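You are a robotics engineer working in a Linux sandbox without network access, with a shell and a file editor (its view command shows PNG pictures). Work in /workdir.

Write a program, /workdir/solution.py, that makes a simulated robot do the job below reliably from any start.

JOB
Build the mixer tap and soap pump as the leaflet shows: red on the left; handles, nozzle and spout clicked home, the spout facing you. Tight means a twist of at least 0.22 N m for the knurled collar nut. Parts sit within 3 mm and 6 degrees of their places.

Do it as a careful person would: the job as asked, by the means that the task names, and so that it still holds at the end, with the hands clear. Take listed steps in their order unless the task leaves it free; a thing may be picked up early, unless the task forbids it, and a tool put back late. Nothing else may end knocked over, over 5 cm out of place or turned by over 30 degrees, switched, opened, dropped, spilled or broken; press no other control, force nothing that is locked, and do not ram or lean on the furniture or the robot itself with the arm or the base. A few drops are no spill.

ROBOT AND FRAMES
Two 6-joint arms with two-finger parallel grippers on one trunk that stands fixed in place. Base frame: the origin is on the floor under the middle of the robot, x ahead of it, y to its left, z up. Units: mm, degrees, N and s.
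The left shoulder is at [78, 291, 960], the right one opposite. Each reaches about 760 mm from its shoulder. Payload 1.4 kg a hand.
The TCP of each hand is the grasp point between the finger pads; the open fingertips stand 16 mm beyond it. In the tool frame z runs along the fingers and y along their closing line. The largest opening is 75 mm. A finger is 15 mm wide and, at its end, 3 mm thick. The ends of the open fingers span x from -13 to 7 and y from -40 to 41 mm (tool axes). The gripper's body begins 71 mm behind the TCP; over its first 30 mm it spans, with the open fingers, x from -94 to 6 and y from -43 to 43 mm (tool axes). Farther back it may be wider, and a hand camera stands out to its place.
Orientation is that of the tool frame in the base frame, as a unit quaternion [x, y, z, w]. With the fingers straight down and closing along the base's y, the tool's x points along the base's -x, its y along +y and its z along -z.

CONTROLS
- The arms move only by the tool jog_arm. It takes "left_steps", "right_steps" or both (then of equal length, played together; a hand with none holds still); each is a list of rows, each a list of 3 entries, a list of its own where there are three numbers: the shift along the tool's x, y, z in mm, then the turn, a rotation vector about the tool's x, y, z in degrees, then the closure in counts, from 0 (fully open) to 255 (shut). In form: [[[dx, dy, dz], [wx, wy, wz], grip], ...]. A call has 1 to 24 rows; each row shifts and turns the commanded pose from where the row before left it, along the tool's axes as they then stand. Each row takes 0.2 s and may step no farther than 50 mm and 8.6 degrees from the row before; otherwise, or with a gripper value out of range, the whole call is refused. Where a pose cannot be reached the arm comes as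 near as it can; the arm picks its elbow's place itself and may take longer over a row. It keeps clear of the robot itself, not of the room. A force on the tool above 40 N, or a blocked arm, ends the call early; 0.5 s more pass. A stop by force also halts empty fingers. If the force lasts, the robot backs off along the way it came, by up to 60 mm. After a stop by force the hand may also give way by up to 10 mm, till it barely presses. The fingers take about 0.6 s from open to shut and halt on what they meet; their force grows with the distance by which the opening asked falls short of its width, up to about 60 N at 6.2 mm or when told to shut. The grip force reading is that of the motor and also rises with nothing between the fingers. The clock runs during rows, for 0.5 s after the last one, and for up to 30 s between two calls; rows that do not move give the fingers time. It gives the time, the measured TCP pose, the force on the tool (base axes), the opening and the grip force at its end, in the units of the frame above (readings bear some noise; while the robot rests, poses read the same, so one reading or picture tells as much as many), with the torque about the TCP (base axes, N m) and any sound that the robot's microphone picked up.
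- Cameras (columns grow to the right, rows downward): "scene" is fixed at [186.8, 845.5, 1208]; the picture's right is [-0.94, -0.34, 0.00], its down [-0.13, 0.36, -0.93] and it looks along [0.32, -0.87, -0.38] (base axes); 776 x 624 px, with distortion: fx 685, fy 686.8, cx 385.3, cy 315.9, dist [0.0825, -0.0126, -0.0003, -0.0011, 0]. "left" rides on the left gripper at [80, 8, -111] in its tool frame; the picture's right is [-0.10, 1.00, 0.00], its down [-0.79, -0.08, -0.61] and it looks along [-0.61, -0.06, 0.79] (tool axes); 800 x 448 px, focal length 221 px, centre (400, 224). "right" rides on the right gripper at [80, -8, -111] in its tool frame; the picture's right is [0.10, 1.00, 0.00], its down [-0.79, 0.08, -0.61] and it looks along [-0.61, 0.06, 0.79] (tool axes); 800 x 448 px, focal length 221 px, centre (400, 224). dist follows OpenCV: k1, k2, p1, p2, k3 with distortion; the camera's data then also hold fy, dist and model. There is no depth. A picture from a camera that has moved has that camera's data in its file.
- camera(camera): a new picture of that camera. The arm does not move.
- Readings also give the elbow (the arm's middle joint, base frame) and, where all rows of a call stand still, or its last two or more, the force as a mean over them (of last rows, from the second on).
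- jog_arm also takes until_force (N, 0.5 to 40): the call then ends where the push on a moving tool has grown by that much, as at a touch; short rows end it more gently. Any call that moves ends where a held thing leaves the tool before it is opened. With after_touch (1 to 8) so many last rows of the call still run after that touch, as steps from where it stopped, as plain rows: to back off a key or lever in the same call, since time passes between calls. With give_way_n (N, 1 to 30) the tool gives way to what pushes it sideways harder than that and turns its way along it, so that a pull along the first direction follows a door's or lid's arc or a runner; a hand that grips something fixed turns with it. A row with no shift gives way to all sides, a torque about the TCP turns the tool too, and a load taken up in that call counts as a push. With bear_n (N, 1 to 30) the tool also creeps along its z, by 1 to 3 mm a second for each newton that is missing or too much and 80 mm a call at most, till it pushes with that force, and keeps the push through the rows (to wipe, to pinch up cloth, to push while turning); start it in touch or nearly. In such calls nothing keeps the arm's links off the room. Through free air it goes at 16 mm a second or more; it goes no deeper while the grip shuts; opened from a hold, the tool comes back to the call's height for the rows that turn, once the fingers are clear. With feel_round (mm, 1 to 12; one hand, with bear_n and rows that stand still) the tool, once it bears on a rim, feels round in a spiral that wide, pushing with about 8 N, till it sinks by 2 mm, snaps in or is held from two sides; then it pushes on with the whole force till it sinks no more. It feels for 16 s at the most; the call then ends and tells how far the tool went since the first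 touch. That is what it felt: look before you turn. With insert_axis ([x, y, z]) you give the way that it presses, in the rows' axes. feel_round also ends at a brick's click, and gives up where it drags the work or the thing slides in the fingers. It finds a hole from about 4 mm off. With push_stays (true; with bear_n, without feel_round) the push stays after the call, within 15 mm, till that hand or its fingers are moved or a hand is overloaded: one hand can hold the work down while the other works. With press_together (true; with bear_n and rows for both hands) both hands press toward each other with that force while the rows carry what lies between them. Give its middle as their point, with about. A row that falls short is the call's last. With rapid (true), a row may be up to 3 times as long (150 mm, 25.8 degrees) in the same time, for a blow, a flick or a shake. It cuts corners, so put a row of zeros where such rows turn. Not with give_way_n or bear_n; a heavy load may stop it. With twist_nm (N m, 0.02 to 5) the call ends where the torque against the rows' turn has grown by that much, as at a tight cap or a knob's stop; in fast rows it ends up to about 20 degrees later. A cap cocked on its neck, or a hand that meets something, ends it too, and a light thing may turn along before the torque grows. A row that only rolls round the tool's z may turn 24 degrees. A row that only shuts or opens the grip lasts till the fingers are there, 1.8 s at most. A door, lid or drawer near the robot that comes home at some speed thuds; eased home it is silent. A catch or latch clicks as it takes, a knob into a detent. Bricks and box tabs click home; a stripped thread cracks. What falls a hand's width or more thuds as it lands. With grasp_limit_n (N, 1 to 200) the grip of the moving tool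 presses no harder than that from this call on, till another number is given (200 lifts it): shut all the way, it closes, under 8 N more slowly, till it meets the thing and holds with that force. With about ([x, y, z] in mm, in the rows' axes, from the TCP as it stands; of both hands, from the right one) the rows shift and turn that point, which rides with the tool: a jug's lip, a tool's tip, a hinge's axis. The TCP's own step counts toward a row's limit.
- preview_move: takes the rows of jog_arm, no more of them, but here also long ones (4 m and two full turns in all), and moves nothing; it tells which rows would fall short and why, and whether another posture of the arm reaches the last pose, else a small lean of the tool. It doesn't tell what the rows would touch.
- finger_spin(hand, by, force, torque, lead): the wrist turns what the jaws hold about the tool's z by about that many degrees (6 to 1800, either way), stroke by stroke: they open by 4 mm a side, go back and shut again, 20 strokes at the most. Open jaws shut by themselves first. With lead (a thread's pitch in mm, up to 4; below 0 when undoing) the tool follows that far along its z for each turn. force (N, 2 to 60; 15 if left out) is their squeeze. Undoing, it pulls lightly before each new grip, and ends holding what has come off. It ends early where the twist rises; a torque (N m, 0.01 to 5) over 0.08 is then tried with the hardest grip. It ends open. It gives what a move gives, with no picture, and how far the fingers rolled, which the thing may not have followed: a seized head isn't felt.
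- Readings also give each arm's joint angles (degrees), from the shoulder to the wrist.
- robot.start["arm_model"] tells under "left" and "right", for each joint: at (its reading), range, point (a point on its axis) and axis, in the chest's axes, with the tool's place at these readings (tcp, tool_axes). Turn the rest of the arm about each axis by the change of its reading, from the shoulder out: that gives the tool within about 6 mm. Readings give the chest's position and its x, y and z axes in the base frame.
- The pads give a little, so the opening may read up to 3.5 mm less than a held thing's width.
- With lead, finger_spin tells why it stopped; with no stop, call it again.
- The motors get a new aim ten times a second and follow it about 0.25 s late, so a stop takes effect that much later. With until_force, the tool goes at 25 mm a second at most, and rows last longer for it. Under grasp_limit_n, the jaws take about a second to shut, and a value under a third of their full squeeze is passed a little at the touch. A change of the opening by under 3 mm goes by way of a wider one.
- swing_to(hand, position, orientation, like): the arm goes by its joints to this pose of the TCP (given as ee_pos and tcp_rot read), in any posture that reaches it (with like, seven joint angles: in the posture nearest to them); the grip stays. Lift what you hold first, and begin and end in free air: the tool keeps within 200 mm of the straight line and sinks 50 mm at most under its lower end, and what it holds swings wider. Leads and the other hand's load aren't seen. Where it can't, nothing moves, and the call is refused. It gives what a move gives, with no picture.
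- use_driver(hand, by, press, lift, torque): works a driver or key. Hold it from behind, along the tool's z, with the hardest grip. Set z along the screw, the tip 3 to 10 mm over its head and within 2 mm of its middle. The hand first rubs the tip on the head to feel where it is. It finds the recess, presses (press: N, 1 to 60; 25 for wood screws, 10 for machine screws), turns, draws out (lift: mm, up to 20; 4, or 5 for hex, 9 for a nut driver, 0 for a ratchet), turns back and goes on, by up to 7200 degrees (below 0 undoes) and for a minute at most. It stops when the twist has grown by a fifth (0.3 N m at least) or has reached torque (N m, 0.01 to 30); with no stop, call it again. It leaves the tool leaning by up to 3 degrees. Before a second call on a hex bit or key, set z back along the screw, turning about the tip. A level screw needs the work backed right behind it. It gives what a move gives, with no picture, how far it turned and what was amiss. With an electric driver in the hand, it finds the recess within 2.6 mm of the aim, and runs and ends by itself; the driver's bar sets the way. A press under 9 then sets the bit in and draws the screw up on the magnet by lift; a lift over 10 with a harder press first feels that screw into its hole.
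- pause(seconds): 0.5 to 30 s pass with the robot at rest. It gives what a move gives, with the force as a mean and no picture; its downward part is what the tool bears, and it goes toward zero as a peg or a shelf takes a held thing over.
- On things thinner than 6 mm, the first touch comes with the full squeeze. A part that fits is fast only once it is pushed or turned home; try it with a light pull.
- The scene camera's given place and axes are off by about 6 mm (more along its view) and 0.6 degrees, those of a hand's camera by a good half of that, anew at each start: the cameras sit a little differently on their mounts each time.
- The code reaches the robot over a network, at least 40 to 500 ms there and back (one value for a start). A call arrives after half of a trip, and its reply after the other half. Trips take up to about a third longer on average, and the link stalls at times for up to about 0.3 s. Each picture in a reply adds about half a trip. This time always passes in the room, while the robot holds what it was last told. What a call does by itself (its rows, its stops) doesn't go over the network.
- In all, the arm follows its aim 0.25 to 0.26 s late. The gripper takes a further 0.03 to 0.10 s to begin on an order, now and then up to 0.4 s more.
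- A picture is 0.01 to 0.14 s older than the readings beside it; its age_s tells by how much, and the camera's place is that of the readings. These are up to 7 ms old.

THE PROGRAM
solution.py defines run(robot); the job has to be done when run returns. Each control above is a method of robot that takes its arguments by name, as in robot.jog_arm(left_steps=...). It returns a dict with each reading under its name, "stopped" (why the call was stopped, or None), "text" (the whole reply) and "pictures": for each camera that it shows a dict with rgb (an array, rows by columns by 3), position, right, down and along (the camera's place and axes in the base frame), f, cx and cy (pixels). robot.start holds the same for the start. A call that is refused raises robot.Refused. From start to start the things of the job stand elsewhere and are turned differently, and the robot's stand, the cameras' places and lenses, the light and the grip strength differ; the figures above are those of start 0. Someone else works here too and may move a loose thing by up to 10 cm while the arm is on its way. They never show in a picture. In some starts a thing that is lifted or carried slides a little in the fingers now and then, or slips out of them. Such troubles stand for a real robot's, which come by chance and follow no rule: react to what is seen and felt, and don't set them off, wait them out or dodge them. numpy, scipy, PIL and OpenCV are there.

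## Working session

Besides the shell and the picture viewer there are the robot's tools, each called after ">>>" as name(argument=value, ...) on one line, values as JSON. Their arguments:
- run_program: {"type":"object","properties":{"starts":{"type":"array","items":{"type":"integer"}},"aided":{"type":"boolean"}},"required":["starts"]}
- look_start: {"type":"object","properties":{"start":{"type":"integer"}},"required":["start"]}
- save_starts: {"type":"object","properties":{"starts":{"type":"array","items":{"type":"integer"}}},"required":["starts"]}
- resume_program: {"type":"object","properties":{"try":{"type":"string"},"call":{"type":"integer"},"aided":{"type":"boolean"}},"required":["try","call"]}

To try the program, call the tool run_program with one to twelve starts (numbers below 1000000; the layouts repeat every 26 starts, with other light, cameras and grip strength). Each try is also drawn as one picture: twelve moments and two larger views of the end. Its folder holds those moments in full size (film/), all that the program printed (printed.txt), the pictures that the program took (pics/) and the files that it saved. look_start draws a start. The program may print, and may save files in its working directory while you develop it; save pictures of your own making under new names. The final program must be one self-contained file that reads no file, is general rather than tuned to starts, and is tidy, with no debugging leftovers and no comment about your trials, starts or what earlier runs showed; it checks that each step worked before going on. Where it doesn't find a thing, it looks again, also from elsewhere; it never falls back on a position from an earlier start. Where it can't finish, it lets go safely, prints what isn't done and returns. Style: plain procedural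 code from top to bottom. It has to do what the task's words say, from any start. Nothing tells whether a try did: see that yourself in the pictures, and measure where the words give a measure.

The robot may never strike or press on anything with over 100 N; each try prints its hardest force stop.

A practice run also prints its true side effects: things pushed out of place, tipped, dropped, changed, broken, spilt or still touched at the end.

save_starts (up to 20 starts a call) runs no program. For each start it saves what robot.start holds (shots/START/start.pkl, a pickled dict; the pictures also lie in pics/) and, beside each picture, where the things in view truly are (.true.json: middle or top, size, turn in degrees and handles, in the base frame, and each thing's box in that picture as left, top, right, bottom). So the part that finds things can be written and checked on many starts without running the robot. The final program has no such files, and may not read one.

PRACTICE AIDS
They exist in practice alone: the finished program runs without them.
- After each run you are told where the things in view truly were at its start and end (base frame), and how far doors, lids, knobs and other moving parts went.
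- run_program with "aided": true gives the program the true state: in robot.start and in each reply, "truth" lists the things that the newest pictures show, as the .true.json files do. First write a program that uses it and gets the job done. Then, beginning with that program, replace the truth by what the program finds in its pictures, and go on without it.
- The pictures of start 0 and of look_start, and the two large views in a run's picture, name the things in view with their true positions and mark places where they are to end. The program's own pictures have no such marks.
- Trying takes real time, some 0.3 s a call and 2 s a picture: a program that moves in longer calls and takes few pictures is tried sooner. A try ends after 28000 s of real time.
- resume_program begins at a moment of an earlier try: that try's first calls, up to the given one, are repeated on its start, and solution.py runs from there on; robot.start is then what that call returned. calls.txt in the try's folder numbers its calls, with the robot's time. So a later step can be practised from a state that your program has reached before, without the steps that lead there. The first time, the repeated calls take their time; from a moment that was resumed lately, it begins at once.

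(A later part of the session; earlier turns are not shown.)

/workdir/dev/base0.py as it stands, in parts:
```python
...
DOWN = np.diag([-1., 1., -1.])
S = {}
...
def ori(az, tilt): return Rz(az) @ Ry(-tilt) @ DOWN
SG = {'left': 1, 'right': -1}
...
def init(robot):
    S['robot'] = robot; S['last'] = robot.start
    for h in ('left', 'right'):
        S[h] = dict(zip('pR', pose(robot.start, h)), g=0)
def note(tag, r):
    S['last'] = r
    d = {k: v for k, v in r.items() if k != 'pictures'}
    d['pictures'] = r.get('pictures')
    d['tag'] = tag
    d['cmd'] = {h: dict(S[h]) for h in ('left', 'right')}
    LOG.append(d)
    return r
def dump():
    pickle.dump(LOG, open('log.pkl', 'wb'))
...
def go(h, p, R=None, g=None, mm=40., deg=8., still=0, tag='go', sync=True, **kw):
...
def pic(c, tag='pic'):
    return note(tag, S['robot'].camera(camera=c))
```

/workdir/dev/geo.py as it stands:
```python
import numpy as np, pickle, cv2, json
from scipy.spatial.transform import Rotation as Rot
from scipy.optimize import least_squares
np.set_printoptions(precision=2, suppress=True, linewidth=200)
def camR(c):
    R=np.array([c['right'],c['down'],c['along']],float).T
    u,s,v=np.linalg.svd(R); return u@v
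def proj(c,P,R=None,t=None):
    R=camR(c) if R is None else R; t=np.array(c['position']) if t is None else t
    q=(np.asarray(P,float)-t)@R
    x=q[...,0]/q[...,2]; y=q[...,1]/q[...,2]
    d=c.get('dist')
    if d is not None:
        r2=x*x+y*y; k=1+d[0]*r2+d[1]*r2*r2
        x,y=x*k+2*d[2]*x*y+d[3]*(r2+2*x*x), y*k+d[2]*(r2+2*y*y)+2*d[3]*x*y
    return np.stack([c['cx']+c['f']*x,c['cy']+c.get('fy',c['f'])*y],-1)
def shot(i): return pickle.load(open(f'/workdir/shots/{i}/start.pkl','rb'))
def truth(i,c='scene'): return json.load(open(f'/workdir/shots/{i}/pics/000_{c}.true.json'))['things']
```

```bash
cd /workdir/dev; cat > t9.py <<'EOF'
from ef import *
for h in('left','right'):
    T=[];Q=[]
    for i in range(26):
        s=shot(i); c=s['pictures'][h]; R=Rot.from_quat(s[h+'_tcp_rot']).as_matrix()
        T.append(R.T@(c['position']-s[h+'_ee_pos'])); Q.append(R.T@camR(c))
    np.set_printoptions(precision=4)
    M=Rot.from_matrix(Q).mean()
    print(h,np.mean(T,0),np.std(T,0),M.as_matrix().T,M.as_euler('YXZ',degrees=True),M.as_euler('ZYX',degrees=True),M.as_quat())
EOF
python3 t9.py; cd ..; cat dev/base0.py > solution.py; cat >> solution.py <<'EOF'

def run(robot):
    init(robot)
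    note('start', robot.start)
    go('right', [260, -330, 1000], DOWN)
    go('left', [260, 330, 1000], DOWN)
    for h in SG:
        go(h, [470, 100 * SG[h], 990], ori(-15 * SG[h], 40), still=2)
        for g in (0, 64, 128, 192, 255, 128, 0):
            go(h, S[h]['p'], g=g, still=4); pic(h, 'fing')
        go(h, [330, 280 * SG[h], 1000], ori(0, 10))
    # look at the right hand from the left
    go('right', [350, -60, 980], ori(0, 0), still=2)
    go('left', [350, 110, 930], ori(-90, 45), still=2); pic('left', 'side'); pic('scene')
    go('right', [350, -60, 980], ori(0, 0), g=255, still=4);  pic('left', 'side')
    go('right', [350, -60, 980], ori(80, 0), g=0, still=4);  pic('left', 'side'); pic('scene')
    go('right', [350, -60, 980], ori(-60, 0), g=0, still=4);  pic('left', 'side'); pic('scene')
    go('right', [260, -330, 1000], DOWN)
    # small steps
    p = np.array([540, 90, 920.]); R = ori(-24, 35)
    go('left', p + [-40, 0, 60], R); go('left', p, R, still=2)
    for d in [[0, 0, 0]] * 2 + [[0, 0, -1]] * 8 + [[0, 0, 1]] * 6 + [[.5, 0, 0]] * 6 + [[-.5, 0, 0]] * 8 + [[0, .5, 0]] * 6 + [[0, -.5, 0]] * 8 + [[0, 0, -4]] * 5:
        p = p + d; go('left', p, R); pic('left', 'step')
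    dump()
EOF
```

```text
left [  80.2799    7.7978 -110.4386] [0.5648 0.5434 0.1945] [[-0.0974  0.9952 -0.0002]
 [-0.7871 -0.0772 -0.612 ]
 [-0.6091 -0.0595  0.7909]] [-37.6017   3.4102  94.4341] [ 95.5917   0.0107 -37.7332] [ 0.2173  0.2395 -0.701  -0.6357]
right [  80.2931   -7.7921 -110.6881] [0.4257 0.2953 0.1394] [[ 0.0972  0.9953  0.0002]
 [-0.7871  0.077  -0.6119]
 [-0.6091  0.0593  0.7909]] [-37.5992  -3.3988  85.5744] [ 84.422   -0.0142 -37.7299] [ 0.2394  0.2173 -0.6357 -0.7009]
```

>>> run_program(starts=[1,9,25])

```text
start 1: the program ran to its end; ended at 165 s after 147 calls; force stops 0; side effects: none; picture: runs/006_start1/film.png
truly, at the start (base frame, mm): red tap cartridge middle [349.0, 291.0, 755.0], turned -107.0 degrees; valve shroud middle [487.0, 321.0, 742.0], turned -93.0 degrees; blue tap cartridge middle [366.0, 188.0, 755.0], turned -111.0 degrees; valve shroud middle [467.0, 206.0, 742.0], turned -58.0 degrees; spout bush middle [342.0, -366.0, 747.0], turned -103.0 degrees; spout trim ring middle [429.0, -385.0, 736.0], turned -67.0 degrees; soap pump flange middle [370.0, -275.0, 760.0], turned -90.0 degrees; soap pump middle [440.0, -275.0, 778.0], turned -90.0 degrees; knurled collar nut middle [417.0, 296.0, 737.0], turned -95.0 degrees; red cross handle middle [683.0, 277.0, 744.0], turned -77.0 degrees; knurled collar nut middle [412.0, 107.0, 737.0], turned -69.0 degrees; blue cross handle middle [624.0, 174.0, 744.0], turned -36.0 degrees; swivel spout middle [559.0, -313.0, 842.0], turned 50.0 degrees; soap nozzle middle [568.0, -437.0, 742.0], turned 107.0 degrees
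truly, at the end (base frame, mm): red tap cartridge middle [349.0, 291.0, 755.0], turned -107.0 degrees; valve shroud middle [487.0, 321.0, 742.0], turned -93.0 degrees; blue tap cartridge middle [366.0, 188.0, 755.0], turned -111.0 degrees; valve shroud middle [467.0, 206.0, 742.0], turned -58.0 degrees; spout bush middle [342.0, -366.0, 747.0], turned -103.0 degrees; spout trim ring middle [429.0, -385.0, 736.0], turned -67.0 degrees; soap pump flange middle [370.0, -275.0, 760.0], turned -90.0 degrees; soap pump middle [440.0, -275.0, 778.0], turned -90.0 degrees; knurled collar nut middle [417.0, 296.0, 737.0], turned -95.0 degrees; red cross handle middle [683.0, 277.0, 744.0], turned -77.0 degrees; knurled collar nut middle [412.0, 107.0, 737.0], turned -69.0 degrees; blue cross handle middle [624.0, 174.0, 744.0], turned -36.0 degrees; swivel spout middle [559.0, -313.0, 842.0], turned 50.0 degrees; soap nozzle middle [568.0, -437.0, 742.0], turned 107.0 degrees; leaflet middle [771.0, -10.0, 943.0], turned -90.0 degrees; concrete sample middle [380.0, -575.0, 738.0], turned -87.0 degrees
5.1 0.0 J [23.4, 34.8, 0.0, 77.5, 32.9, 90.0, -0.6] None 
123 go left t 143.2 cmd [539.   92.5 918. ] err [-0.5  1.2 -0.9] rot [0.51 0.06 0.2 ] F [1.1, -0.1, -0.6] M [0.01, -0.02, 0.01] w 75.1 0.0 J [23.4, 34.8, 0.0, 77.5, 32.9, 90.0, -0.6] None 
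125 go left t 145.0 cmd [539.  92. 918.] err [-0.5  1.3 -0.8] rot [0.43 0.04 0.04] F [-0.2, -0.5, -0.3] M [0.01, 0.03, 0.02] w 75.1 0.0 J [23.4, 34.8, 0.0, 77.4, 32.9, 90.0, -0.6] None 
127 go left t 146.7 cmd [539.   91.5 918. ] err [-0.7  0.6 -0.6] rot [ 0.4  -0.07  0.04] F [-1.2, 0.3, 0.9] M [0.02, 0.0, 0.04] w 75.1 0.0 J [23.6, 34.8, 0.0, 77.4, 32.9, 90.1, -0.6] None 
129 go left t 148.4 cmd [539.  91. 918.] err [-0.4  1.1 -0.2] rot [ 0.4  -0.07  0.04] F [-1.5, 0.6, -0.4] M [0.0, 0.04, -0.01] w 75.1 0.0 J [23.6, 34.8, 0.0, 77.3, 32.9, 90.1, -0.6] None 
131 go left t 150.2 cmd [539.   90.5 918. ] err [-0.2  1.2 -0.1] rot [ 0.42 -0.18 -0.06] F [-1.5, 0.7, -0.6] M [-0.01, 0.02, 0.01] w 75.1 0.1 J [23.6, 34.8, 0.0, 77.2, 32.9, 90.1, -0.6] None 
133 go left t 152.0 cmd [539.  90. 918.] err [0.1 1.1 0.6] rot [ 0.35 -0.31  0.04] F [-0.9, 0.5, -1.0] M [-0.01, -0.01, -0.02] w 75.1 0.2 J [23.6, 34.9, 0.0, 77.1, 32.9, 90.1, -0.6] None 
135 go left t 153.6 cmd [539.   89.5 918. ] err [0.3 0.2 1.5] rot [ 0.26 -0.41 -0.1 ] F [-1.4, 0.6, 0.6] M [-0.02, -0.02, 0.02] w 75.1 0.1 J [23.7, 34.9, 0.0, 76.9, 33.0, 90.1, -0.5] None 
137 go left t 155.3 cmd [539.  89. 918.] err [-0.1  0.4  1.3] rot [ 0.17 -0.28 -0.14] F [-0.6, 0.9, 0.1] M [0.0, 0.03, -0.01] w 75.1 0.1 J [23.8, 34.9, 0.0, 76.9, 33.0, 90.1, -0.5] None 
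139 go left t 156.9 cmd [539.  89. 914.] err [-0.5  0.6  1.2] rot [ 0.36 -0.09 -0.23] F [-0.8, 0.9, -0.5] M [0.06, 0.0, -0.03] w 75.1 0.1 J [23.8, 35.1, 0.0, 77.5, 32.4, 90.1, -0.5] None 
141 go left t 158.7 cmd [539.  89. 910.] err [-0.9  0.7  0.7] rot [ 0.36 -0.09 -0.23] F [0.5, -0.2, -0.3] M [-0.01, -0.02, 0.03] w 75.1 0.0 J [23.8, 35.2, 0.0, 78.4, 31.4, 90.1, -0.4] None 
143 go left t 160.4 cmd [539.  89. 906.] err [-0.8  0.7  0.8] rot [ 0.33 -0.05 -0.1 ] F [-2.1, 0.7, 0.1] M [-0.09, -0.01, 0.0] w 75.1 0.1 J [23.8, 35.4, 0.0, 78.9, 30.8, 90.1, -0.4] None 
145 go left t 162.1 cmd [539.  89. 902.] err [0.1 0.1 1.7] rot [ 0.31 -0.16 -0.09] F [0.4, 0.7, 1.2] M [0.02, -0.01, 0.04] w 75.1 0.0 J [23.8, 35.7, 0.0, 79.1, 30.1, 90.1, -0.4] None 
147 go left t 164.0 cmd [539.  89. 898.] err [0.3 0.4 1.2] rot [ 0.31 -0.16 -0.09] F [1.8, -0.6, 0.9] M [0.01, 0.02, 0.02] w 75.1 0.0 J [23.8, 36.0, 0.0, 79.7, 29.3, 90.1, -0.4] None

start 9: the program ran to its end; ended at 115 s after 147 calls; force stops 0; side effects: none; picture: runs/006_start9/film.png
truly, at the start (base frame, mm): red tap cartridge middle [369.0, 316.0, 755.0], turned -70.0 degrees; valve shroud middle [480.0, 281.0, 742.0], turned -84.0 degrees; blue tap cartridge middle [376.0, 142.0, 755.0], turned -121.0 degrees; valve shroud middle [543.0, 191.0, 742.0], turned -114.0 degrees; spout bush middle [339.0, -330.0, 747.0], turned -102.0 degrees; spout trim ring middle [411.0, -402.0, 736.0], turned -75.0 degrees; soap pump flange middle [370.0, -275.0, 760.0], turned -90.0 degrees; soap pump middle [440.0, -275.0, 778.0], turned -90.0 degrees; knurled collar nut middle [424.0, 354.0, 737.0], turned -84.0 degrees; red cross handle middle [572.0, 305.0, 744.0], turned -80.0 degrees; knurled collar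 nut middle [410.0, 212.0, 737.0], turned -91.0 degrees; blue cross handle middle [644.0, 205.0, 744.0], turned -41.0 degrees; swivel spout middle [559.0, -313.0, 842.0], turned 50.0 degrees; soap nozzle middle [516.0, -413.0, 742.0], turned 72.0 degrees
truly, at the end (base frame, mm): red tap cartridge middle [369.0, 316.0, 755.0], turned -70.0 degrees; valve shroud middle [480.0, 281.0, 742.0], turned -84.0 degrees; blue tap cartridge middle [376.0, 142.0, 755.0], turned -121.0 degrees; valve shroud middle [543.0, 191.0, 742.0], turned -114.0 degrees; spout bush middle [339.0, -330.0, 747.0], turned -102.0 degrees; spout trim ring middle [411.0, -402.0, 736.0], turned -75.0 degrees; soap pump flange middle [370.0, -275.0, 760.0], turned -90.0 degrees; soap pump middle [440.0, -275.0, 778.0], turned -90.0 degrees; knurled collar nut middle [424.0, 354.0, 737.0], turned -84.0 degrees; red cross handle middle [572.0, 305.0, 744.0], turned -80.0 degrees; knurled collar nut middle [410.0, 212.0, 737.0], turned -91.0 degrees; blue cross handle middle [644.0, 205.0, 744.0], turned -41.0 degrees; swivel spout middle [559.0, -313.0, 842.0], turned 50.0 degrees; soap nozzle middle [516.0, -413.0, 742.0], turned 72.0 degrees; leaflet middle [771.0, -10.0, 943.0], turned -90.0 degrees; concrete sample middle [380.0, -575.0, 738.0], turned -87.0 degrees
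J [23.3, 34.6, 0.0, 77.7, 32.9, 89.7, -0.6] None 
123 go left t 102.4 cmd [539.   92.5 918. ] err [-1.3  0.9 -0.7] rot [0.18 0.09 0.08] F [-0.1, 0.5, -0.4] M [-0.01, 0.05, -0.01] w 75.2 0.0 J [23.4, 34.7, 0.0, 77.6, 32.9, 89.8, -0.5] None 
125 go left t 103.4 cmd [539.  92. 918.] err [-0.9  0.6 -0.5] rot [0.05 0.01 0.05] F [-0.6, 1.2, -0.5] M [0.02, 0.01, 0.01] w 75.2 0.0 J [23.4, 34.7, 0.0, 77.5, 32.9, 89.8, -0.5] None 
127 go left t 104.4 cmd [539.   91.5 918. ] err [-0.9  1.  -0.4] rot [ 0.08  0.   -0.06] F [-0.8, -0.2, -0.2] M [-0.03, -0.01, 0.02] w 75.2 0.0 J [23.4, 34.7, 0.0, 77.5, 32.9, 89.8, -0.5] None 
129 go left t 105.5 cmd [539.  91. 918.] err [-0.1  0.4  0.3] rot [ 0.08  0.   -0.06] F [-1.8, 0.7, -0.2] M [-0.02, -0.02, 0.02] w 75.2 0.1 J [23.5, 34.8, 0.0, 77.2, 32.9, 89.8, -0.5] None 
131 go left t 106.5 cmd [539.   90.5 918. ] err [0.5 0.2 1.4] rot [-0.04 -0.23 -0.21] F [-2.1, 1.2, 0.1] M [0.01, -0.02, 0.01] w 75.2 0.1 J [23.6, 34.9, 0.0, 77.0, 33.0, 89.8, -0.5] None 
133 go left t 107.6 cmd [539.  90. 918.] err [-0.2  0.3  0.5] rot [-0.02 -0.12 -0.21] F [-2.2, 1.0, -0.1] M [-0.01, -0.05, 0.0] w 75.2 0.1 J [23.6, 34.9, 0.0, 77.0, 33.0, 89.8, -0.5] None 
135 go left t 108.8 cmd [539.   89.5 918. ] err [ 0.4 -0.4  1. ] rot [-0.08 -0.22 -0.1 ] F [0.6, -0.1, 0.2] M [0.03, -0.02, -0.03] w 75.2 0.1 J [23.7, 35.0, 0.0, 76.8, 33.0, 89.8, -0.4] None 
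137 go left t 109.8 cmd [539.  89. 918.] err [0.  0.2 0.5] rot [ 0.09 -0.15 -0.18] F [0.9, 0.0, -0.3] M [-0.02, 0.03, -0.05] w 75.2 0.0 J [23.7, 35.0, 0.0, 76.9, 33.0, 89.8, -0.4] None 
139 go left t 110.8 cmd [539.  89. 914.] err [-0.1 -0.1  1.1] rot [ 0.12 -0.01 -0.16] F [-1.0, 0.9, 0.7] M [0.0, 0.02, -0.01] w 75.2 0.0 J [23.8, 35.2, 0.0, 77.3, 32.5, 89.8, -0.4] None 
141 go left t 111.8 cmd [539.  89. 910.] err [-0.5  0.7  1. ] rot [ 0.14  0.1  -0.17] F [-0.3, 0.0, 0.1] M [0.01, -0.01, -0.02] w 75.2 0.0 J [23.7, 35.3, 0.0, 78.1, 31.7, 89.8, -0.4] None 
143 go left t 112.9 cmd [539.  89. 906.] err [-1.   0.1  0.9] rot [ 0.12 -0.01 -0.16] F [0.4, -0.6, 0.4] M [0.01, 0.03, 0.01] w 75.2 0.0 J [23.8, 35.4, 0.0, 79.0, 30.7, 89.8, -0.4] None 
145 go left t 113.9 cmd [539.  89. 902.] err [-1.   0.7  0.5] rot [ 0.12 -0.01 -0.16] F [1.1, 0.1, 0.5] M [-0.02, 0.01, 0.03] w 75.2 0.0 J [23.7, 35.6, 0.0, 79.5, 30.0, 89.8, -0.4] None 
147 go left t 114.9 cmd [539.  89. 898.] err [-0.8  0.9  1. ] rot [ 0.03  0.12 -0.2 ] F [-0.6, 0.7, 0.8] M [0.0, 0.02, 0.06] w 75.2 0.0 J [23.7, 35.8, 0.0, 80.0, 29.2, 89.8, -0.4] None

start 25: the program ran to its end; ended at 104 s after 147 calls; force stops 0; side effects: none; picture: runs/006_start25/film.png
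truly, at the start (base frame, mm): red tap cartridge middle [417.0, 353.0, 755.0], turned -110.0 degrees; valve shroud middle [554.0, 349.0, 742.0], turned -122.0 degrees; blue tap cartridge middle [396.0, 188.0, 755.0], turned -57.0 degrees; valve shroud middle [470.0, 191.0, 742.0], turned -117.0 degrees; spout bush middle [351.0, -409.0, 747.0], turned -56.0 degrees; spout trim ring middle [439.0, -426.0, 736.0], turned -90.0 degrees; soap pump flange middle [370.0, -275.0, 760.0], turned -90.0 degrees; soap pump middle [440.0, -275.0, 778.0], turned -90.0 degrees; knurled collar nut middle [410.0, 276.0, 737.0], turned -74.0 degrees; red cross handle middle [652.0, 302.0, 744.0], turned -76.0 degrees; knurled collar nut middle [341.0, 131.0, 737.0], turned -101.0 degrees; blue cross handle middle [443.0, 78.0, 744.0], turned -53.0 degrees; swivel spout middle [559.0, -313.0, 842.0], turned 50.0 degrees; soap nozzle middle [533.0, -425.0, 742.0], turned 112.0 degrees
truly, at the end (base frame, mm): red tap cartridge middle [417.0, 353.0, 755.0], turned -110.0 degrees; valve shroud middle [554.0, 349.0, 742.0], turned -122.0 degrees; blue tap cartridge middle [396.0, 188.0, 755.0], turned -57.0 degrees; valve shroud middle [470.0, 191.0, 742.0], turned -117.0 degrees; spout bush middle [351.0, -409.0, 747.0], turned -56.0 degrees; spout trim ring middle [439.0, -426.0, 736.0], turned -90.0 degrees; soap pump flange middle [370.0, -275.0, 760.0], turned -90.0 degrees; soap pump middle [440.0, -275.0, 778.0], turned -90.0 degrees; knurled collar nut middle [410.0, 276.0, 737.0], turned -74.0 degrees; red cross handle middle [652.0, 302.0, 744.0], turned -76.0 degrees; knurled collar nut middle [341.0, 131.0, 737.0], turned -101.0 degrees; blue cross handle middle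 [443.0, 78.0, 744.0], turned -53.0 degrees; swivel spout middle [559.0, -313.0, 842.0], turned 50.0 degrees; soap nozzle middle [533.0, -425.0, 742.0], turned 112.0 degrees; leaflet middle [771.0, -10.0, 943.0], turned -90.0 degrees; concrete sample middle [380.0, -575.0, 738.0], turned -87.0 degrees
0.0] w 74.9 0.1 J [23.3, 34.7, 0.0, 77.6, 32.8, 89.8, -0.7] None 
123 go left t 93.1 cmd [539.   92.5 918. ] err [-0.7  1.6 -1.3] rot [0.32 0.06 0.  ] F [0.9, 0.1, 0.0] M [0.01, 0.01, -0.04] w 74.9 0.1 J [23.3, 34.7, 0.0, 77.7, 32.8, 89.8, -0.7] None 
125 go left t 94.0 cmd [539.  92. 918.] err [-0.9  1.6 -1.2] rot [0.32 0.06 0.  ] F [0.3, 0.0, 0.3] M [0.03, 0.01, 0.0] w 74.9 0.1 J [23.3, 34.7, 0.0, 77.7, 32.8, 89.8, -0.7] None 
127 go left t 94.9 cmd [539.   91.5 918. ] err [-1.   1.8 -1.1] rot [ 0.25  0.08 -0.14] F [0.0, -1.2, 0.0] M [0.03, 0.01, 0.02] w 74.9 0.2 J [23.4, 34.7, 0.0, 77.6, 32.8, 89.8, -0.7] None 
129 go left t 95.8 cmd [539.  91. 918.] err [-0.4  1.1 -0.2] rot [ 0.2  -0.14 -0.12] F [-1.3, -0.1, 0.5] M [0.04, 0.0, 0.04] w 74.9 0.0 J [23.5, 34.8, 0.0, 77.4, 32.9, 89.8, -0.7] None 
131 go left t 96.6 cmd [539.   90.5 918. ] err [-0.4  1.6 -0.1] rot [ 0.25 -0.07 -0.26] F [-0.3, 0.1, 0.3] M [0.0, -0.01, -0.03] w 74.9 0.0 J [23.5, 34.8, 0.0, 77.4, 32.9, 89.8, -0.7] None 
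133 go left t 97.5 cmd [539.  90. 918.] err [-0.1  0.8  0.8] rot [ 0.23 -0.18 -0.25] F [0.1, 0.5, -0.2] M [0.01, 0.02, 0.0] w 74.9 0.1 J [23.6, 34.8, 0.0, 77.2, 32.9, 89.8, -0.6] None 
135 go left t 98.4 cmd [539.   89.5 918. ] err [-0.1  1.2  0.8] rot [ 0.23 -0.18 -0.25] F [-0.4, 0.7, 0.3] M [-0.01, -0.01, 0.02] w 74.9 0.0 J [23.6, 34.8, 0.0, 77.2, 32.9, 89.8, -0.7] None 
137 go left t 99.2 cmd [539.  89. 918.] err [-0.6  0.6  0.4] rot [ 0.12 -0.15 -0.29] F [-0.9, 0.6, -0.5] M [-0.01, 0.02, -0.02] w 74.9 0.1 J [23.7, 34.9, 0.0, 77.2, 32.9, 89.9, -0.5] None 
139 go left t 100.1 cmd [539.  89. 914.] err [-0.6  1.1  1.6] rot [ 0.12 -0.15 -0.29] F [0.2, 0.5, 1.0] M [-0.04, 0.01, -0.02] w 74.9 0.0 J [23.7, 34.9, 0.0, 77.7, 32.3, 89.8, -0.6] None 
141 go left t 101.0 cmd [539.  89. 910.] err [-0.9  1.   1.2] rot [ 0.14 -0.05 -0.29] F [0.2, 0.1, 1.1] M [0.01, 0.02, -0.02] w 74.9 0.1 J [23.7, 35.1, 0.0, 78.3, 31.5, 89.9, -0.5] None 
143 go left t 101.9 cmd [539.  89. 906.] err [-0.2  0.9  0.4] rot [ 0.14 -0.05 -0.29] F [-2.8, -0.4, -1.0] M [-0.01, 0.0, 0.02] w 74.9 0.0 J [23.7, 35.5, 0.0, 78.9, 30.7, 89.8, -0.5] None 
145 go left t 102.7 cmd [539.  89. 902.] err [-0.5  1.   1.5] rot [ 0.11 -0.04 -0.19] F [-0.3, 0.3, 0.9] M [0.0, 0.0, 0.0] w 74.9 0.0 J [23.7, 35.5, 0.0, 79.5, 29.9, 89.9, -0.5] None 
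147 go left t 103.6 cmd [539.  89. 898.] err [-0.6  0.5  0.3] rot [ 0.14 -0.05 -0.29] F [-0.1, -0.5, 0.4] M [0.02, 0.04, -0.04] w 74.9 0.0 J [23.7, 35.8, 0.0, 80.2, 29.0, 89.9, -0.5] None
```

```bash
cd /workdir; ls; ls dev runs pics | head -100; cat dev/base0.py
```

```text
dev
pics
runs
shots
solution.py
start0
dev:
base0.py
ef.py
geo.py
kin.py
mont.py
par.pkl
t1.py
t2.py
t3.py
t4.py
t5.py
t6.py
t7.py
t8.py
t9.py

pics:
a.png
b.png
leaf.png
m1.png
m2.png

runs:
002_start1
004_start0
005_start0
005_start3
005_start9
006_start1
006_start25
006_start9
import numpy as np, pickle, time, os
from scipy.spatial.transform import Rotation as Rot
np.set_printoptions(precision=2, suppress=True, linewidth=200)
DOWN = np.diag([-1., 1., -1.])
S = {}
LOG = []
def Rz(a): return Rot.from_euler('z', a, degrees=True).as_matrix()
def Ry(a): return Rot.from_euler('y', a, degrees=True).as_matrix()
def Rx(a): return Rot.from_euler('x', a, degrees=True).as_matrix()
def ori(az, tilt): return Rz(az) @ Ry(-tilt) @ DOWN
SG = {'left': 1, 'right': -1}
def radial(h, p): return np.degrees(np.arctan2(p[1] - 300 * SG[h], p[0] - 60))
def ik(h, p, R):
    s = SG[h]
    W = np.array(p, float) + R @ [-44, 0, -166.3] - [60, 300 * s, 960]
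    az = np.degrees(np.arctan2(W[1], W[0]))
    pitch, a6, a7 = Rot.from_matrix(Rz(-az) @ R @ DOWN).as_euler('YXZ', degrees=True)
    J = Rz(-az) @ W + Ry(pitch) @ [0, 0, 74] - [20, 0, 0]
    d = np.hypot(J[0], J[2]); l1, l2 = 264., np.hypot(245, 60)
    c = (d * d - l1 * l1 - l2 * l2) / (2 * l1 * l2)
    if abs(c) > 1: return None
    b = np.arccos(c)
    q2 = np.degrees(np.arctan2(J[0], J[2]) - np.arctan2(l2 * np.sin(b), l1 + l2 * c))
    q4 = np.degrees(b) + 13.76
    return np.array([-s * az, q2, 0, q4, pitch - q2 - q4 + 180, 90 + s * a6, s * a7])
def ok(h, p, R):
    q = ik(h, p, R)
    return q is not None and q[3] > 30 and abs(q[4]) < 85 and abs(q[6]) < 115 and 10 < q[5] < 170
def pose(r, h): return np.array(r[h+'_ee_pos'], float), Rot.from_quat(r[h+'_tcp_rot']).as_matrix()
def init(robot):
    S['robot'] = robot; S['last'] = robot.start
    for h in ('left', 'right'):
        S[h] = dict(zip('pR', pose(robot.start, h)), g=0)
def note(tag, r):
    S['last'] = r
    d = {k: v for k, v in r.items() if k != 'pictures'}
    d['pictures'] = r.get('pictures')
    d['tag'] = tag
    d['cmd'] = {h: dict(S[h]) for h in ('left', 'right')}
    LOG.append(d)
    return r
def dump():
    pickle.dump(LOG, open('log.pkl', 'wb'))
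def rows_to(h, p, R, g=None, mm=40., deg=8., still=0):
    c = S[h]
    g = c['g'] if g is None else g
    w = Rot.from_matrix(c['R'].T @ R).as_rotvec(degrees=True)
    n = max(1, int(np.ceil(max(np.linalg.norm(p - c['p']) / mm, np.linalg.norm(w) / deg))))
    rows = []; Rc = c['R']
    for i in range(n):
        rows.append([(Rc.T @ (p - c['p']) / n).tolist(), (w / n).tolist(), int(g)])
        Rc = Rc @ Rot.from_rotvec(w / n, degrees=True).as_matrix()
    rows += [[[0, 0, 0], [0, 0, 0], int(g)]] * still
    c.update(p=np.array(p, float), R=R, g=g)
    return rows
def go(h, p, R=None, g=None, mm=40., deg=8., still=0, tag='go', sync=True, **kw):
    p = np.array(p, float); R = S[h]['R'] if R is None else R
    rows = rows_to(h, p, R, g, mm, deg, still)
    t0 = time.time()
    for i in range(0, len(rows), 24):
        r = note(tag, S['robot'].jog_arm(**{h + '_steps': rows[i:i + 24]}, **kw))
        if r['stopped']: break
    q, Q = pose(r, h)
    print(len(LOG), tag, h, 't', r['time_s'], 'cmd', p, 'err', q - p, 'rot', Rot.from_matrix(Q @ R.T).as_rotvec(degrees=True), 'F', r[h + '_force'], 'M', r[h+'_moment'], 'w', r[h + '_gripper_width'], r[h+'_finger_force'], 'J', r[h + '_joint angles'], r['stopped'], r.get('sound', ''))
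    if sync and (r['stopped'] or np.linalg.norm(q - p) > 6):
        S[h].update(p=q, R=Q)
    return r
def pic(c, tag='pic'):
    return note(tag, S['robot'].camera(camera=c))
```

```bash
cd /workdir; cat dev/geo.py; cat dev/ef.py; cat dev/t6.py; cat dev/t8.py
```

```text
import numpy as np, pickle, cv2, json
from scipy.spatial.transform import Rotation as Rot
from scipy.optimize import least_squares
np.set_printoptions(precision=2, suppress=True, linewidth=200)
def camR(c):
    R=np.array([c['right'],c['down'],c['along']],float).T
    u,s,v=np.linalg.svd(R); return u@v
def proj(c,P,R=None,t=None):
    R=camR(c) if R is None else R; t=np.array(c['position']) if t is None else t
    q=(np.asarray(P,float)-t)@R
    x=q[...,0]/q[...,2]; y=q[...,1]/q[...,2]
    d=c.get('dist')
    if d is not None:
        r2=x*x+y*y; k=1+d[0]*r2+d[1]*r2*r2
        x,y=x*k+2*d[2]*x*y+d[3]*(r2+2*x*x), y*k+d[2]*(r2+2*y*y)+2*d[3]*x*y
    return np.stack([c['cx']+c['f']*x,c['cy']+c.get('fy',c['f'])*y],-1)
def shot(i): return pickle.load(open(f'/workdir/shots/{i}/start.pkl','rb'))
def truth(i,c='scene'): return json.load(open(f'/workdir/shots/{i}/pics/000_{c}.true.json'))['things']
from geo import *
def unit(v): return v/np.maximum(np.linalg.norm(v,axis=-1,keepdims=True),1e-9)
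def rv(w): return Rot.from_rotvec(w,degrees=True).as_matrix()
def feat(rgb):
    i=cv2.GaussianBlur(rgb.astype(np.float32),(0,0),0.6)
    r,g,b=i[...,0],i[...,1],i[...,2]
    y=(r+g+b)/3
    return np.dstack([y,2*(r-g),1.5*(b-g)])
def look(img,uv):
    uv=uv.astype(np.float32); sh=uv.shape[:-1]
    m=uv.reshape(sh[0],-1,2)
    return cv2.remap(img,m[...,0],m[...,1],cv2.INTER_LINEAR,borderMode=cv2.BORDER_REPLICATE).reshape(sh+img.shape[2:])
def pj(R,t,P,f=221.1):
    q=(P-t)@R
    return q[...,:2]/np.maximum(q[...,2:],1)*f+[399.5,223.5], q[...,2]
def hit_cyl(P,D,c,r,z0,z1):
    o=P[:,:2]-c; d=D[:,:2]
    a=(d*d).sum(1)+1e-12; b=(o*d).sum(1); q=b*b-a*((o*o).sum(1)-r*r)
    s=np.sqrt(np.maximum(q,0)); dz=np.where(abs(D[:,2])<1e-9,1e-9,D[:,2])
    u,v=(z0-P[:,2])/dz,(z1-P[:,2])/dz
    lo=np.maximum(np.maximum((-b-s)/a,np.minimum(u,v)),0); hi=np.minimum(np.minimum((-b+s)/a,np.maximum(u,v)),1)
    return (q>0)&(hi>lo)
def hit_box(P,D,a,b):
    D=np.where(abs(D)<1e-9,1e-9,D); u,v=(np.array(a)-P)/D,(np.array(b)-P)/D
    return np.minimum(np.maximum(u,v).min(1),1)>np.maximum(np.minimum(u,v).max(1),0)
def circle(c,r,z,n):
    a=np.arange(n)*2*np.pi/n
    return np.c_[c[0]+r*np.cos(a),c[1]+r*np.sin(a),np.full(n,z)],np.c_[-np.sin(a),np.cos(a),0*a]
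def line(a,b,n):
    a,b=np.array(a,float),np.array(b,float); s=(np.arange(n)+.5)[:,None]/n
    return a+s*(b-a),np.tile(unit(b-a),(n,1))
def sil(c,r,z0,z1,eye,n):
    d=eye[:2]-c; L=np.linalg.norm(d); a=np.arctan2(d[1],d[0]); b=np.arccos(min(r/L,1))
    o=[line([c[0]+r*np.cos(a+s*b),c[1]+r*np.sin(a+s*b),z0],[c[0]+r*np.cos(a+s*b),c[1]+r*np.sin(a+s*b),z1],n) for s in(1,-1)]
    return np.vstack([o[0][0],o[1][0]]),np.vstack([o[0][1],o[1][1]])
PAR=dict(x0=-60,x1=60,y0=-213,y1=123,th=24,hy=-170,hr=13,hx=0,vy=75,fr=28,br=24,bz=50,nr=16,nz=64,ni=12.5,cr=21,cz=64,ci=13.5,niz=63,nrz=63)
def tap_edges(p,eye):
    E=[]
    x0,x1,y0,y1=p['x0'],p['x1'],p['y0'],p['y1']
    for z in(0,-p['th']):
        E+=[line([x0,y0,z],[x0,y1,z],70),line([x1,y0,z],[x1,y1,z],70),line([x0,y0,z],[x1,y0,z],30),line([x0,y1,z],[x1,y1,z],30)]
    for x in(x0,x1):
        for y in(y0,y1): E.append(line([x,y,-3],[x,y,3-p['th']],5))
    E.append(circle([p['hx'],p['hy']],p['hr'],0,32))
    for s in(1,-1):
        c=np.array([0,s*p['vy']])
        E+=[circle(c,p['fr'],1,40),circle(c,p['br'],p['bz'],40),circle(c,p['nr'],p['nrz'],40),circle(c,p['ni'],p['niz'],32),sil(c,p['nr'],p['bz']+1,p['nz']-1,eye,5),sil(c,p['br'],8,p['bz']-1,eye,10)]
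    c=np.zeros(2)
    E+=[circle(c,p['cr'],p['cz'],40),circle(c,p['ci'],p['cz'],32),sil(c,p['cr'],36,p['cz']-1,eye,8)]
    return np.vstack([e[0] for e in E]),np.vstack([e[1] for e in E]),np.concatenate([np.full(len(e[0]),i) for i,e in enumerate(E)])
def tap_vis(p,P,eye):
    D=eye-P; e=.4
    h=hit_box(P,D,[p['x0']+e,p['y0']+e,e-p['th']],[p['x1']-e,p['y1']-e,-e])|hit_box(P,D,[-11,-75,14],[11,75,36])
    for s in(1,-1):
        c=np.array([0,s*p['vy']])
        h|=hit_cyl(P,D,c,p['br']-e,0,p['bz']-e)|hit_cyl(P,D,c,p['nr']-e,0,min(p['niz'],p['nrz'])-e)
    h|=hit_cyl(P,D,np.zeros(2),p['cr']-e,10,p['cz']-e)
    return ~h
def cands(F,uv,n,W):
    s=np.arange(-W-1,W+1.01,.5); t=np.c_[-n[:,1],n[:,0]]
    g=uv[:,None,None]+s[None,:,None,None]*n[:,None,None]+np.array([-1.2,0,1.2])[None,None,:,None]*t[:,None,None]
    pr=look(F,g).mean(2)
    m=np.linalg.norm(pr[:,2:]-pr[:,:-2],axis=2); s=s[1:-1]
    a,b,c=m[:,:-2],m[:,1:-1],m[:,2:]
    pk=(b>a)&(b>=c)&(b>2.5)
    off=s[1:-1]+.25*(a-c)/np.minimum(a-2*b+c,-1e-6)*pk
    return off,pk*b/(b+8)
def setup(R,t,P,T,mask):
    uv,z=pj(R,t,P); d=pj(R,t,P+T*.5)[0]-uv; n=unit(np.c_[-d[:,1],d[:,0]])
    ok=(z>20)&(uv[:,0]>4)&(uv[:,0]<795)&(uv[:,1]>4)&(uv[:,1]<443)
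    k=np.clip(np.round(uv).astype(int),0,[799,447]); ok&=~mask[k[:,1],k[:,0]]
    return uv,n,ok
def jac(R,t,P,n):
    q=(P-t)@R; z=q[:,2:]
    g=221.1*np.c_[n/z,-(n*q[:,:2]).sum(1,keepdims=True)/z**2]@R.T
    return np.c_[-np.cross(P-t,g)*np.pi/180,-g]
def track(F,mask,R,t,p,sched=(6,4,2.5,2)):
    for W in sched:
        P,T,I=tap_edges(p,t); uv,n,ok=setup(R,t,P,T,mask); ok&=tap_vis(p,P,t)
        P,uv,n=P[ok],uv[ok],n[ok]
        off,w=cands(F,uv,n,W); J=jac(R,t,P,n); x=np.zeros(6)
        for sg in np.geomspace(W/2,max(.6,W/5),8):
            r=off-(J@x)[:,None]; k=w*np.exp(-.5*(r/sg)**2); k/=k.sum(1,keepdims=True)+.15
            a=k.sum(1); H=(J*a[:,None]).T@J+np.diag([.01]*3+[.01]*3)
            x=x+np.linalg.solve(H,J.T@(k*r).sum(1))
        R=rv(x[:3])@R; t=t+x[3:]
    j=k.argmax(1); i=np.arange(len(j))
    return R,t,dict(idx=np.where(ok)[0],uv=uv+n*off[i,j][:,None],n=n,w=k[i,j],H=H,r=r[i,j],score=a.mean(),I=I[ok])
def coarse(F,mask,R,t,p,span=7):
    P,T,I=tap_edges(p,t); uv,n,ok=setup(R,t,P,T,mask); ok&=tap_vis(p,P,t); P,n=P[ok][::2],n[ok][::2]
    G=cv2.GaussianBlur(F,(0,0),1.); gx,gy=cv2.Sobel(G,-1,1,0)/8,cv2.Sobel(G,-1,0,1)/8
    tot=np.sqrt((gx**2+gy**2).sum(2))
    M=np.array([cv2.GaussianBlur(((gx*np.cos(a)+gy*np.sin(a))**2).sum(2)/(tot**2+9)*~mask-.5*tot**2/(tot**2+9)*~mask,(0,0),1.5) for a in np.arange(8)*np.pi/8])
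    b=np.round(np.arctan2(n[:,1],n[:,0])/np.pi*8).astype(int)%8
    g=np.arange(-span,span+.1,1.); w=np.stack(np.meshgrid(g,g,g),-1).reshape(-1,3)
    q=np.einsum('pi,kij->kpj',P-t,rv(w)@R)
    u=np.clip(np.round(q[...,:2]/np.maximum(q[...,2:],1)*221.1+[399.5,223.5]).astype(int),0,[799,447])
    s=M[b,u[...,1],u[...,0]].mean(1)
    return rv(w[s.argmax()])@R,s.max()
def gripmask(ims):
    m=np.percentile(np.array([i.max(2) for i in ims]),70,axis=0)<95
    m[:170]=0; m[:,:190]=0; m[:,620:]=0
    return cv2.dilate(cv2.morphologyEx(m.astype(np.uint8),cv2.MORPH_CLOSE,np.ones((15,15))),np.ones((11,11)))>0
def draw(rgb,uvs,sc=3,crop=None,cols=((0,255,255),(255,0,0))):
    im=cv2.resize(rgb,None,fx=sc,fy=sc,interpolation=cv2.INTER_CUBIC)
    for uv,c in zip(uvs,cols):
        for u in uv: cv2.circle(im,tuple(np.round(((u+.5)*sc-.5)*16).astype(int)),16,c,-1,cv2.LINE_AA,4)
    if crop: im=im[crop[1]*sc:crop[3]*sc,crop[0]*sc:crop[2]*sc]
    return im[::-1,::-1,::-1]
from ef import *
from base0 import ik, SG, Rz,Ry,Rx,DOWN
out=pickle.load(open('/tmp/fit3.pkl','rb'))
def fk(h,q):
    s=SG[h]; q=np.asarray(q)
    A=Rz(-s*q[0]); P=np.array([60,300*s,960.])+A@[20,0,0]; pts=[np.array([60,300*s,960.]),P]; ax=[np.array([0,0,-s*1.]),A[:,1]]
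    A=A@Ry(q[1]); P=P+A@[0,0,264]; pts.append(P); ax.append(A[:,1])
    A=A@Ry(q[3]-90); P=P+A@[245,0,60]; pts.append(P); ax.append(A[:,1])
    A=A@Ry(q[4]-90); P=P+A@[0,0,-74]; pts.append(P); ax.append(s*A[:,0])
    A=A@Rx(s*(q[5]-90)); pts.append(P); ax.append(s*A[:,2])
    A=A@Rz(s*q[6]); P=P+A@[-44,0,-166.3]
    return P,A@DOWN,np.array(pts),np.array(ax)
O=np.array([540,15,796.])
MT={};MR={}
for h in SG:
    V=[o for o in out if o['h']==h]
    Rt=[Rot.from_quat(o['quat']).as_matrix() for o in V]
    MT[h]=np.mean([r.T@(o['t0']+O-o['p']) for r,o in zip(Rt,V)],0); MR[h]=Rot.from_matrix([r.T@o['R0'] for r,o in zip(Rt,V)]).mean().as_matrix()
    np.set_printoptions(precision=4);print(h,MT[h],MR[h].T);np.set_printoptions(precision=2)
if __name__=='__main__':
  for st in(0,3,9):
    for h in SG:
        V=[o for o in out if o['h']==h and o['st']==st]
        for o in V:
            Rt=o['R0']@MR[h].T; o['Rt']=Rt; o['pt']=o['t0']+O-Rt@MT[h]; o['qq']=ik(h,o['pt'],Rt)
        def res(x,mode):
            r=[]
            for o in V:
                dq=np.r_[x[0:2],0,x[2:6]]
                if mode>0:
                    P,R,pts,ax=fk(h,o['qq']); com=P+R@[-44,0,-150]
                    tq=(np.cross(com-pts,[0,0,-1])*ax).sum(1)/300
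                    dq=dq+np.r_[0,x[12]*tq[1],0,x[13]*tq[2],x[14]*tq[3],x[15]*tq[4],0]
                P,R,_,_=fk(h,o['qq']+dq)
                r.append(np.r_[Rot.from_matrix(o['R']@(R@rv(x[6:9])@MR[h]).T).as_rotvec(degrees=True)*4,o['t']+O-(P+R@(MT[h]+x[9:12]))])
            return np.array(r)
        for mode in(0,1):
            s=least_squares(lambda x:np.r_[res(x,mode).ravel(),x[:6]/20,x[6:9]/1,x[9:12]/10,x[12:]/10],np.zeros(16))
            r=res(s.x,mode); print(st,h,mode,s.x,'rms',r.std(0)/[4,4,4,1,1,1])
from t6 import *
import sys
def prep(st,h):
    V=[o for o in out if o['h']==h and o['st']==st]
    prev=None
    for o in V:
        Rt=o['R0']@MR[h].T; o['Rt']=Rt; o['pt']=o['t0']+O-Rt@MT[h]; o['qq']=ik(h,o['pt'],Rt)
        o['dir']=np.zeros(7) if prev is None else np.tanh((o['qq']-prev)/2); prev=o['qq']
    return V
IDX=[0,1,3,4,5,6]
def fit(st,h,use,verbose=False):
    V=prep(st,h)
    Q=np.array([o['qq'] for o in V]); q0=Q.mean(0)
    def res(x):
        r=[]
        for o in V:
            d=x[:6].copy()
            if 'dir' in use: d+=x[12:18]*o['dir'][IDX]
            if 'lin' in use: d+=x[18:24]*(o['qq']-q0)[IDX]/30
            if 'quad' in use: d+=x[30:36]*((o['qq']-q0)[IDX]/30)**2
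            dq=np.zeros(7); dq[IDX]=d
            P,R,_,_=fk(h,o['qq']+dq)
            if 'base' in use: B=rv(x[24:27]); P=B@(P-O)+O+x[27:30]; R=B@R
            r.append(np.r_[Rot.from_matrix(o['R']@(R@rv(x[6:9])@MR[h]).T).as_rotvec(degrees=True)*4,o['t']+O-(P+R@(MT[h]+x[9:12]))])
        return np.array(r)
    s=least_squares(lambda x:np.r_[res(x).ravel(),x[:6]/20,x[6:9]/1,x[9:12]/10,x[12:]/10],np.zeros(36),loss='soft_l1')
    r=res(s.x); x=s.x
    print(st,h,use,'off',x[:6],'mnt',x[6:12],*[f'{k} {x[a:a+6]}' for k,a in(('dir',12),('lin',18),('base',24),('quad',30)) if k in use],'mad',1.48*np.median(abs(r),0)/[4,4,4,1,1,1])
    if verbose:
        for o,e in zip(V,r): print(o['qq'][IDX].round(0),o['dir'][IDX].round(0),e/[4,4,4,1,1,1])
if __name__=='__main__':
  for st in(0,3,9):
    for h in SG:
        for use in((),('dir',),('lin',),('base',),('dir','lin','base')): fit(st,h,use)
```

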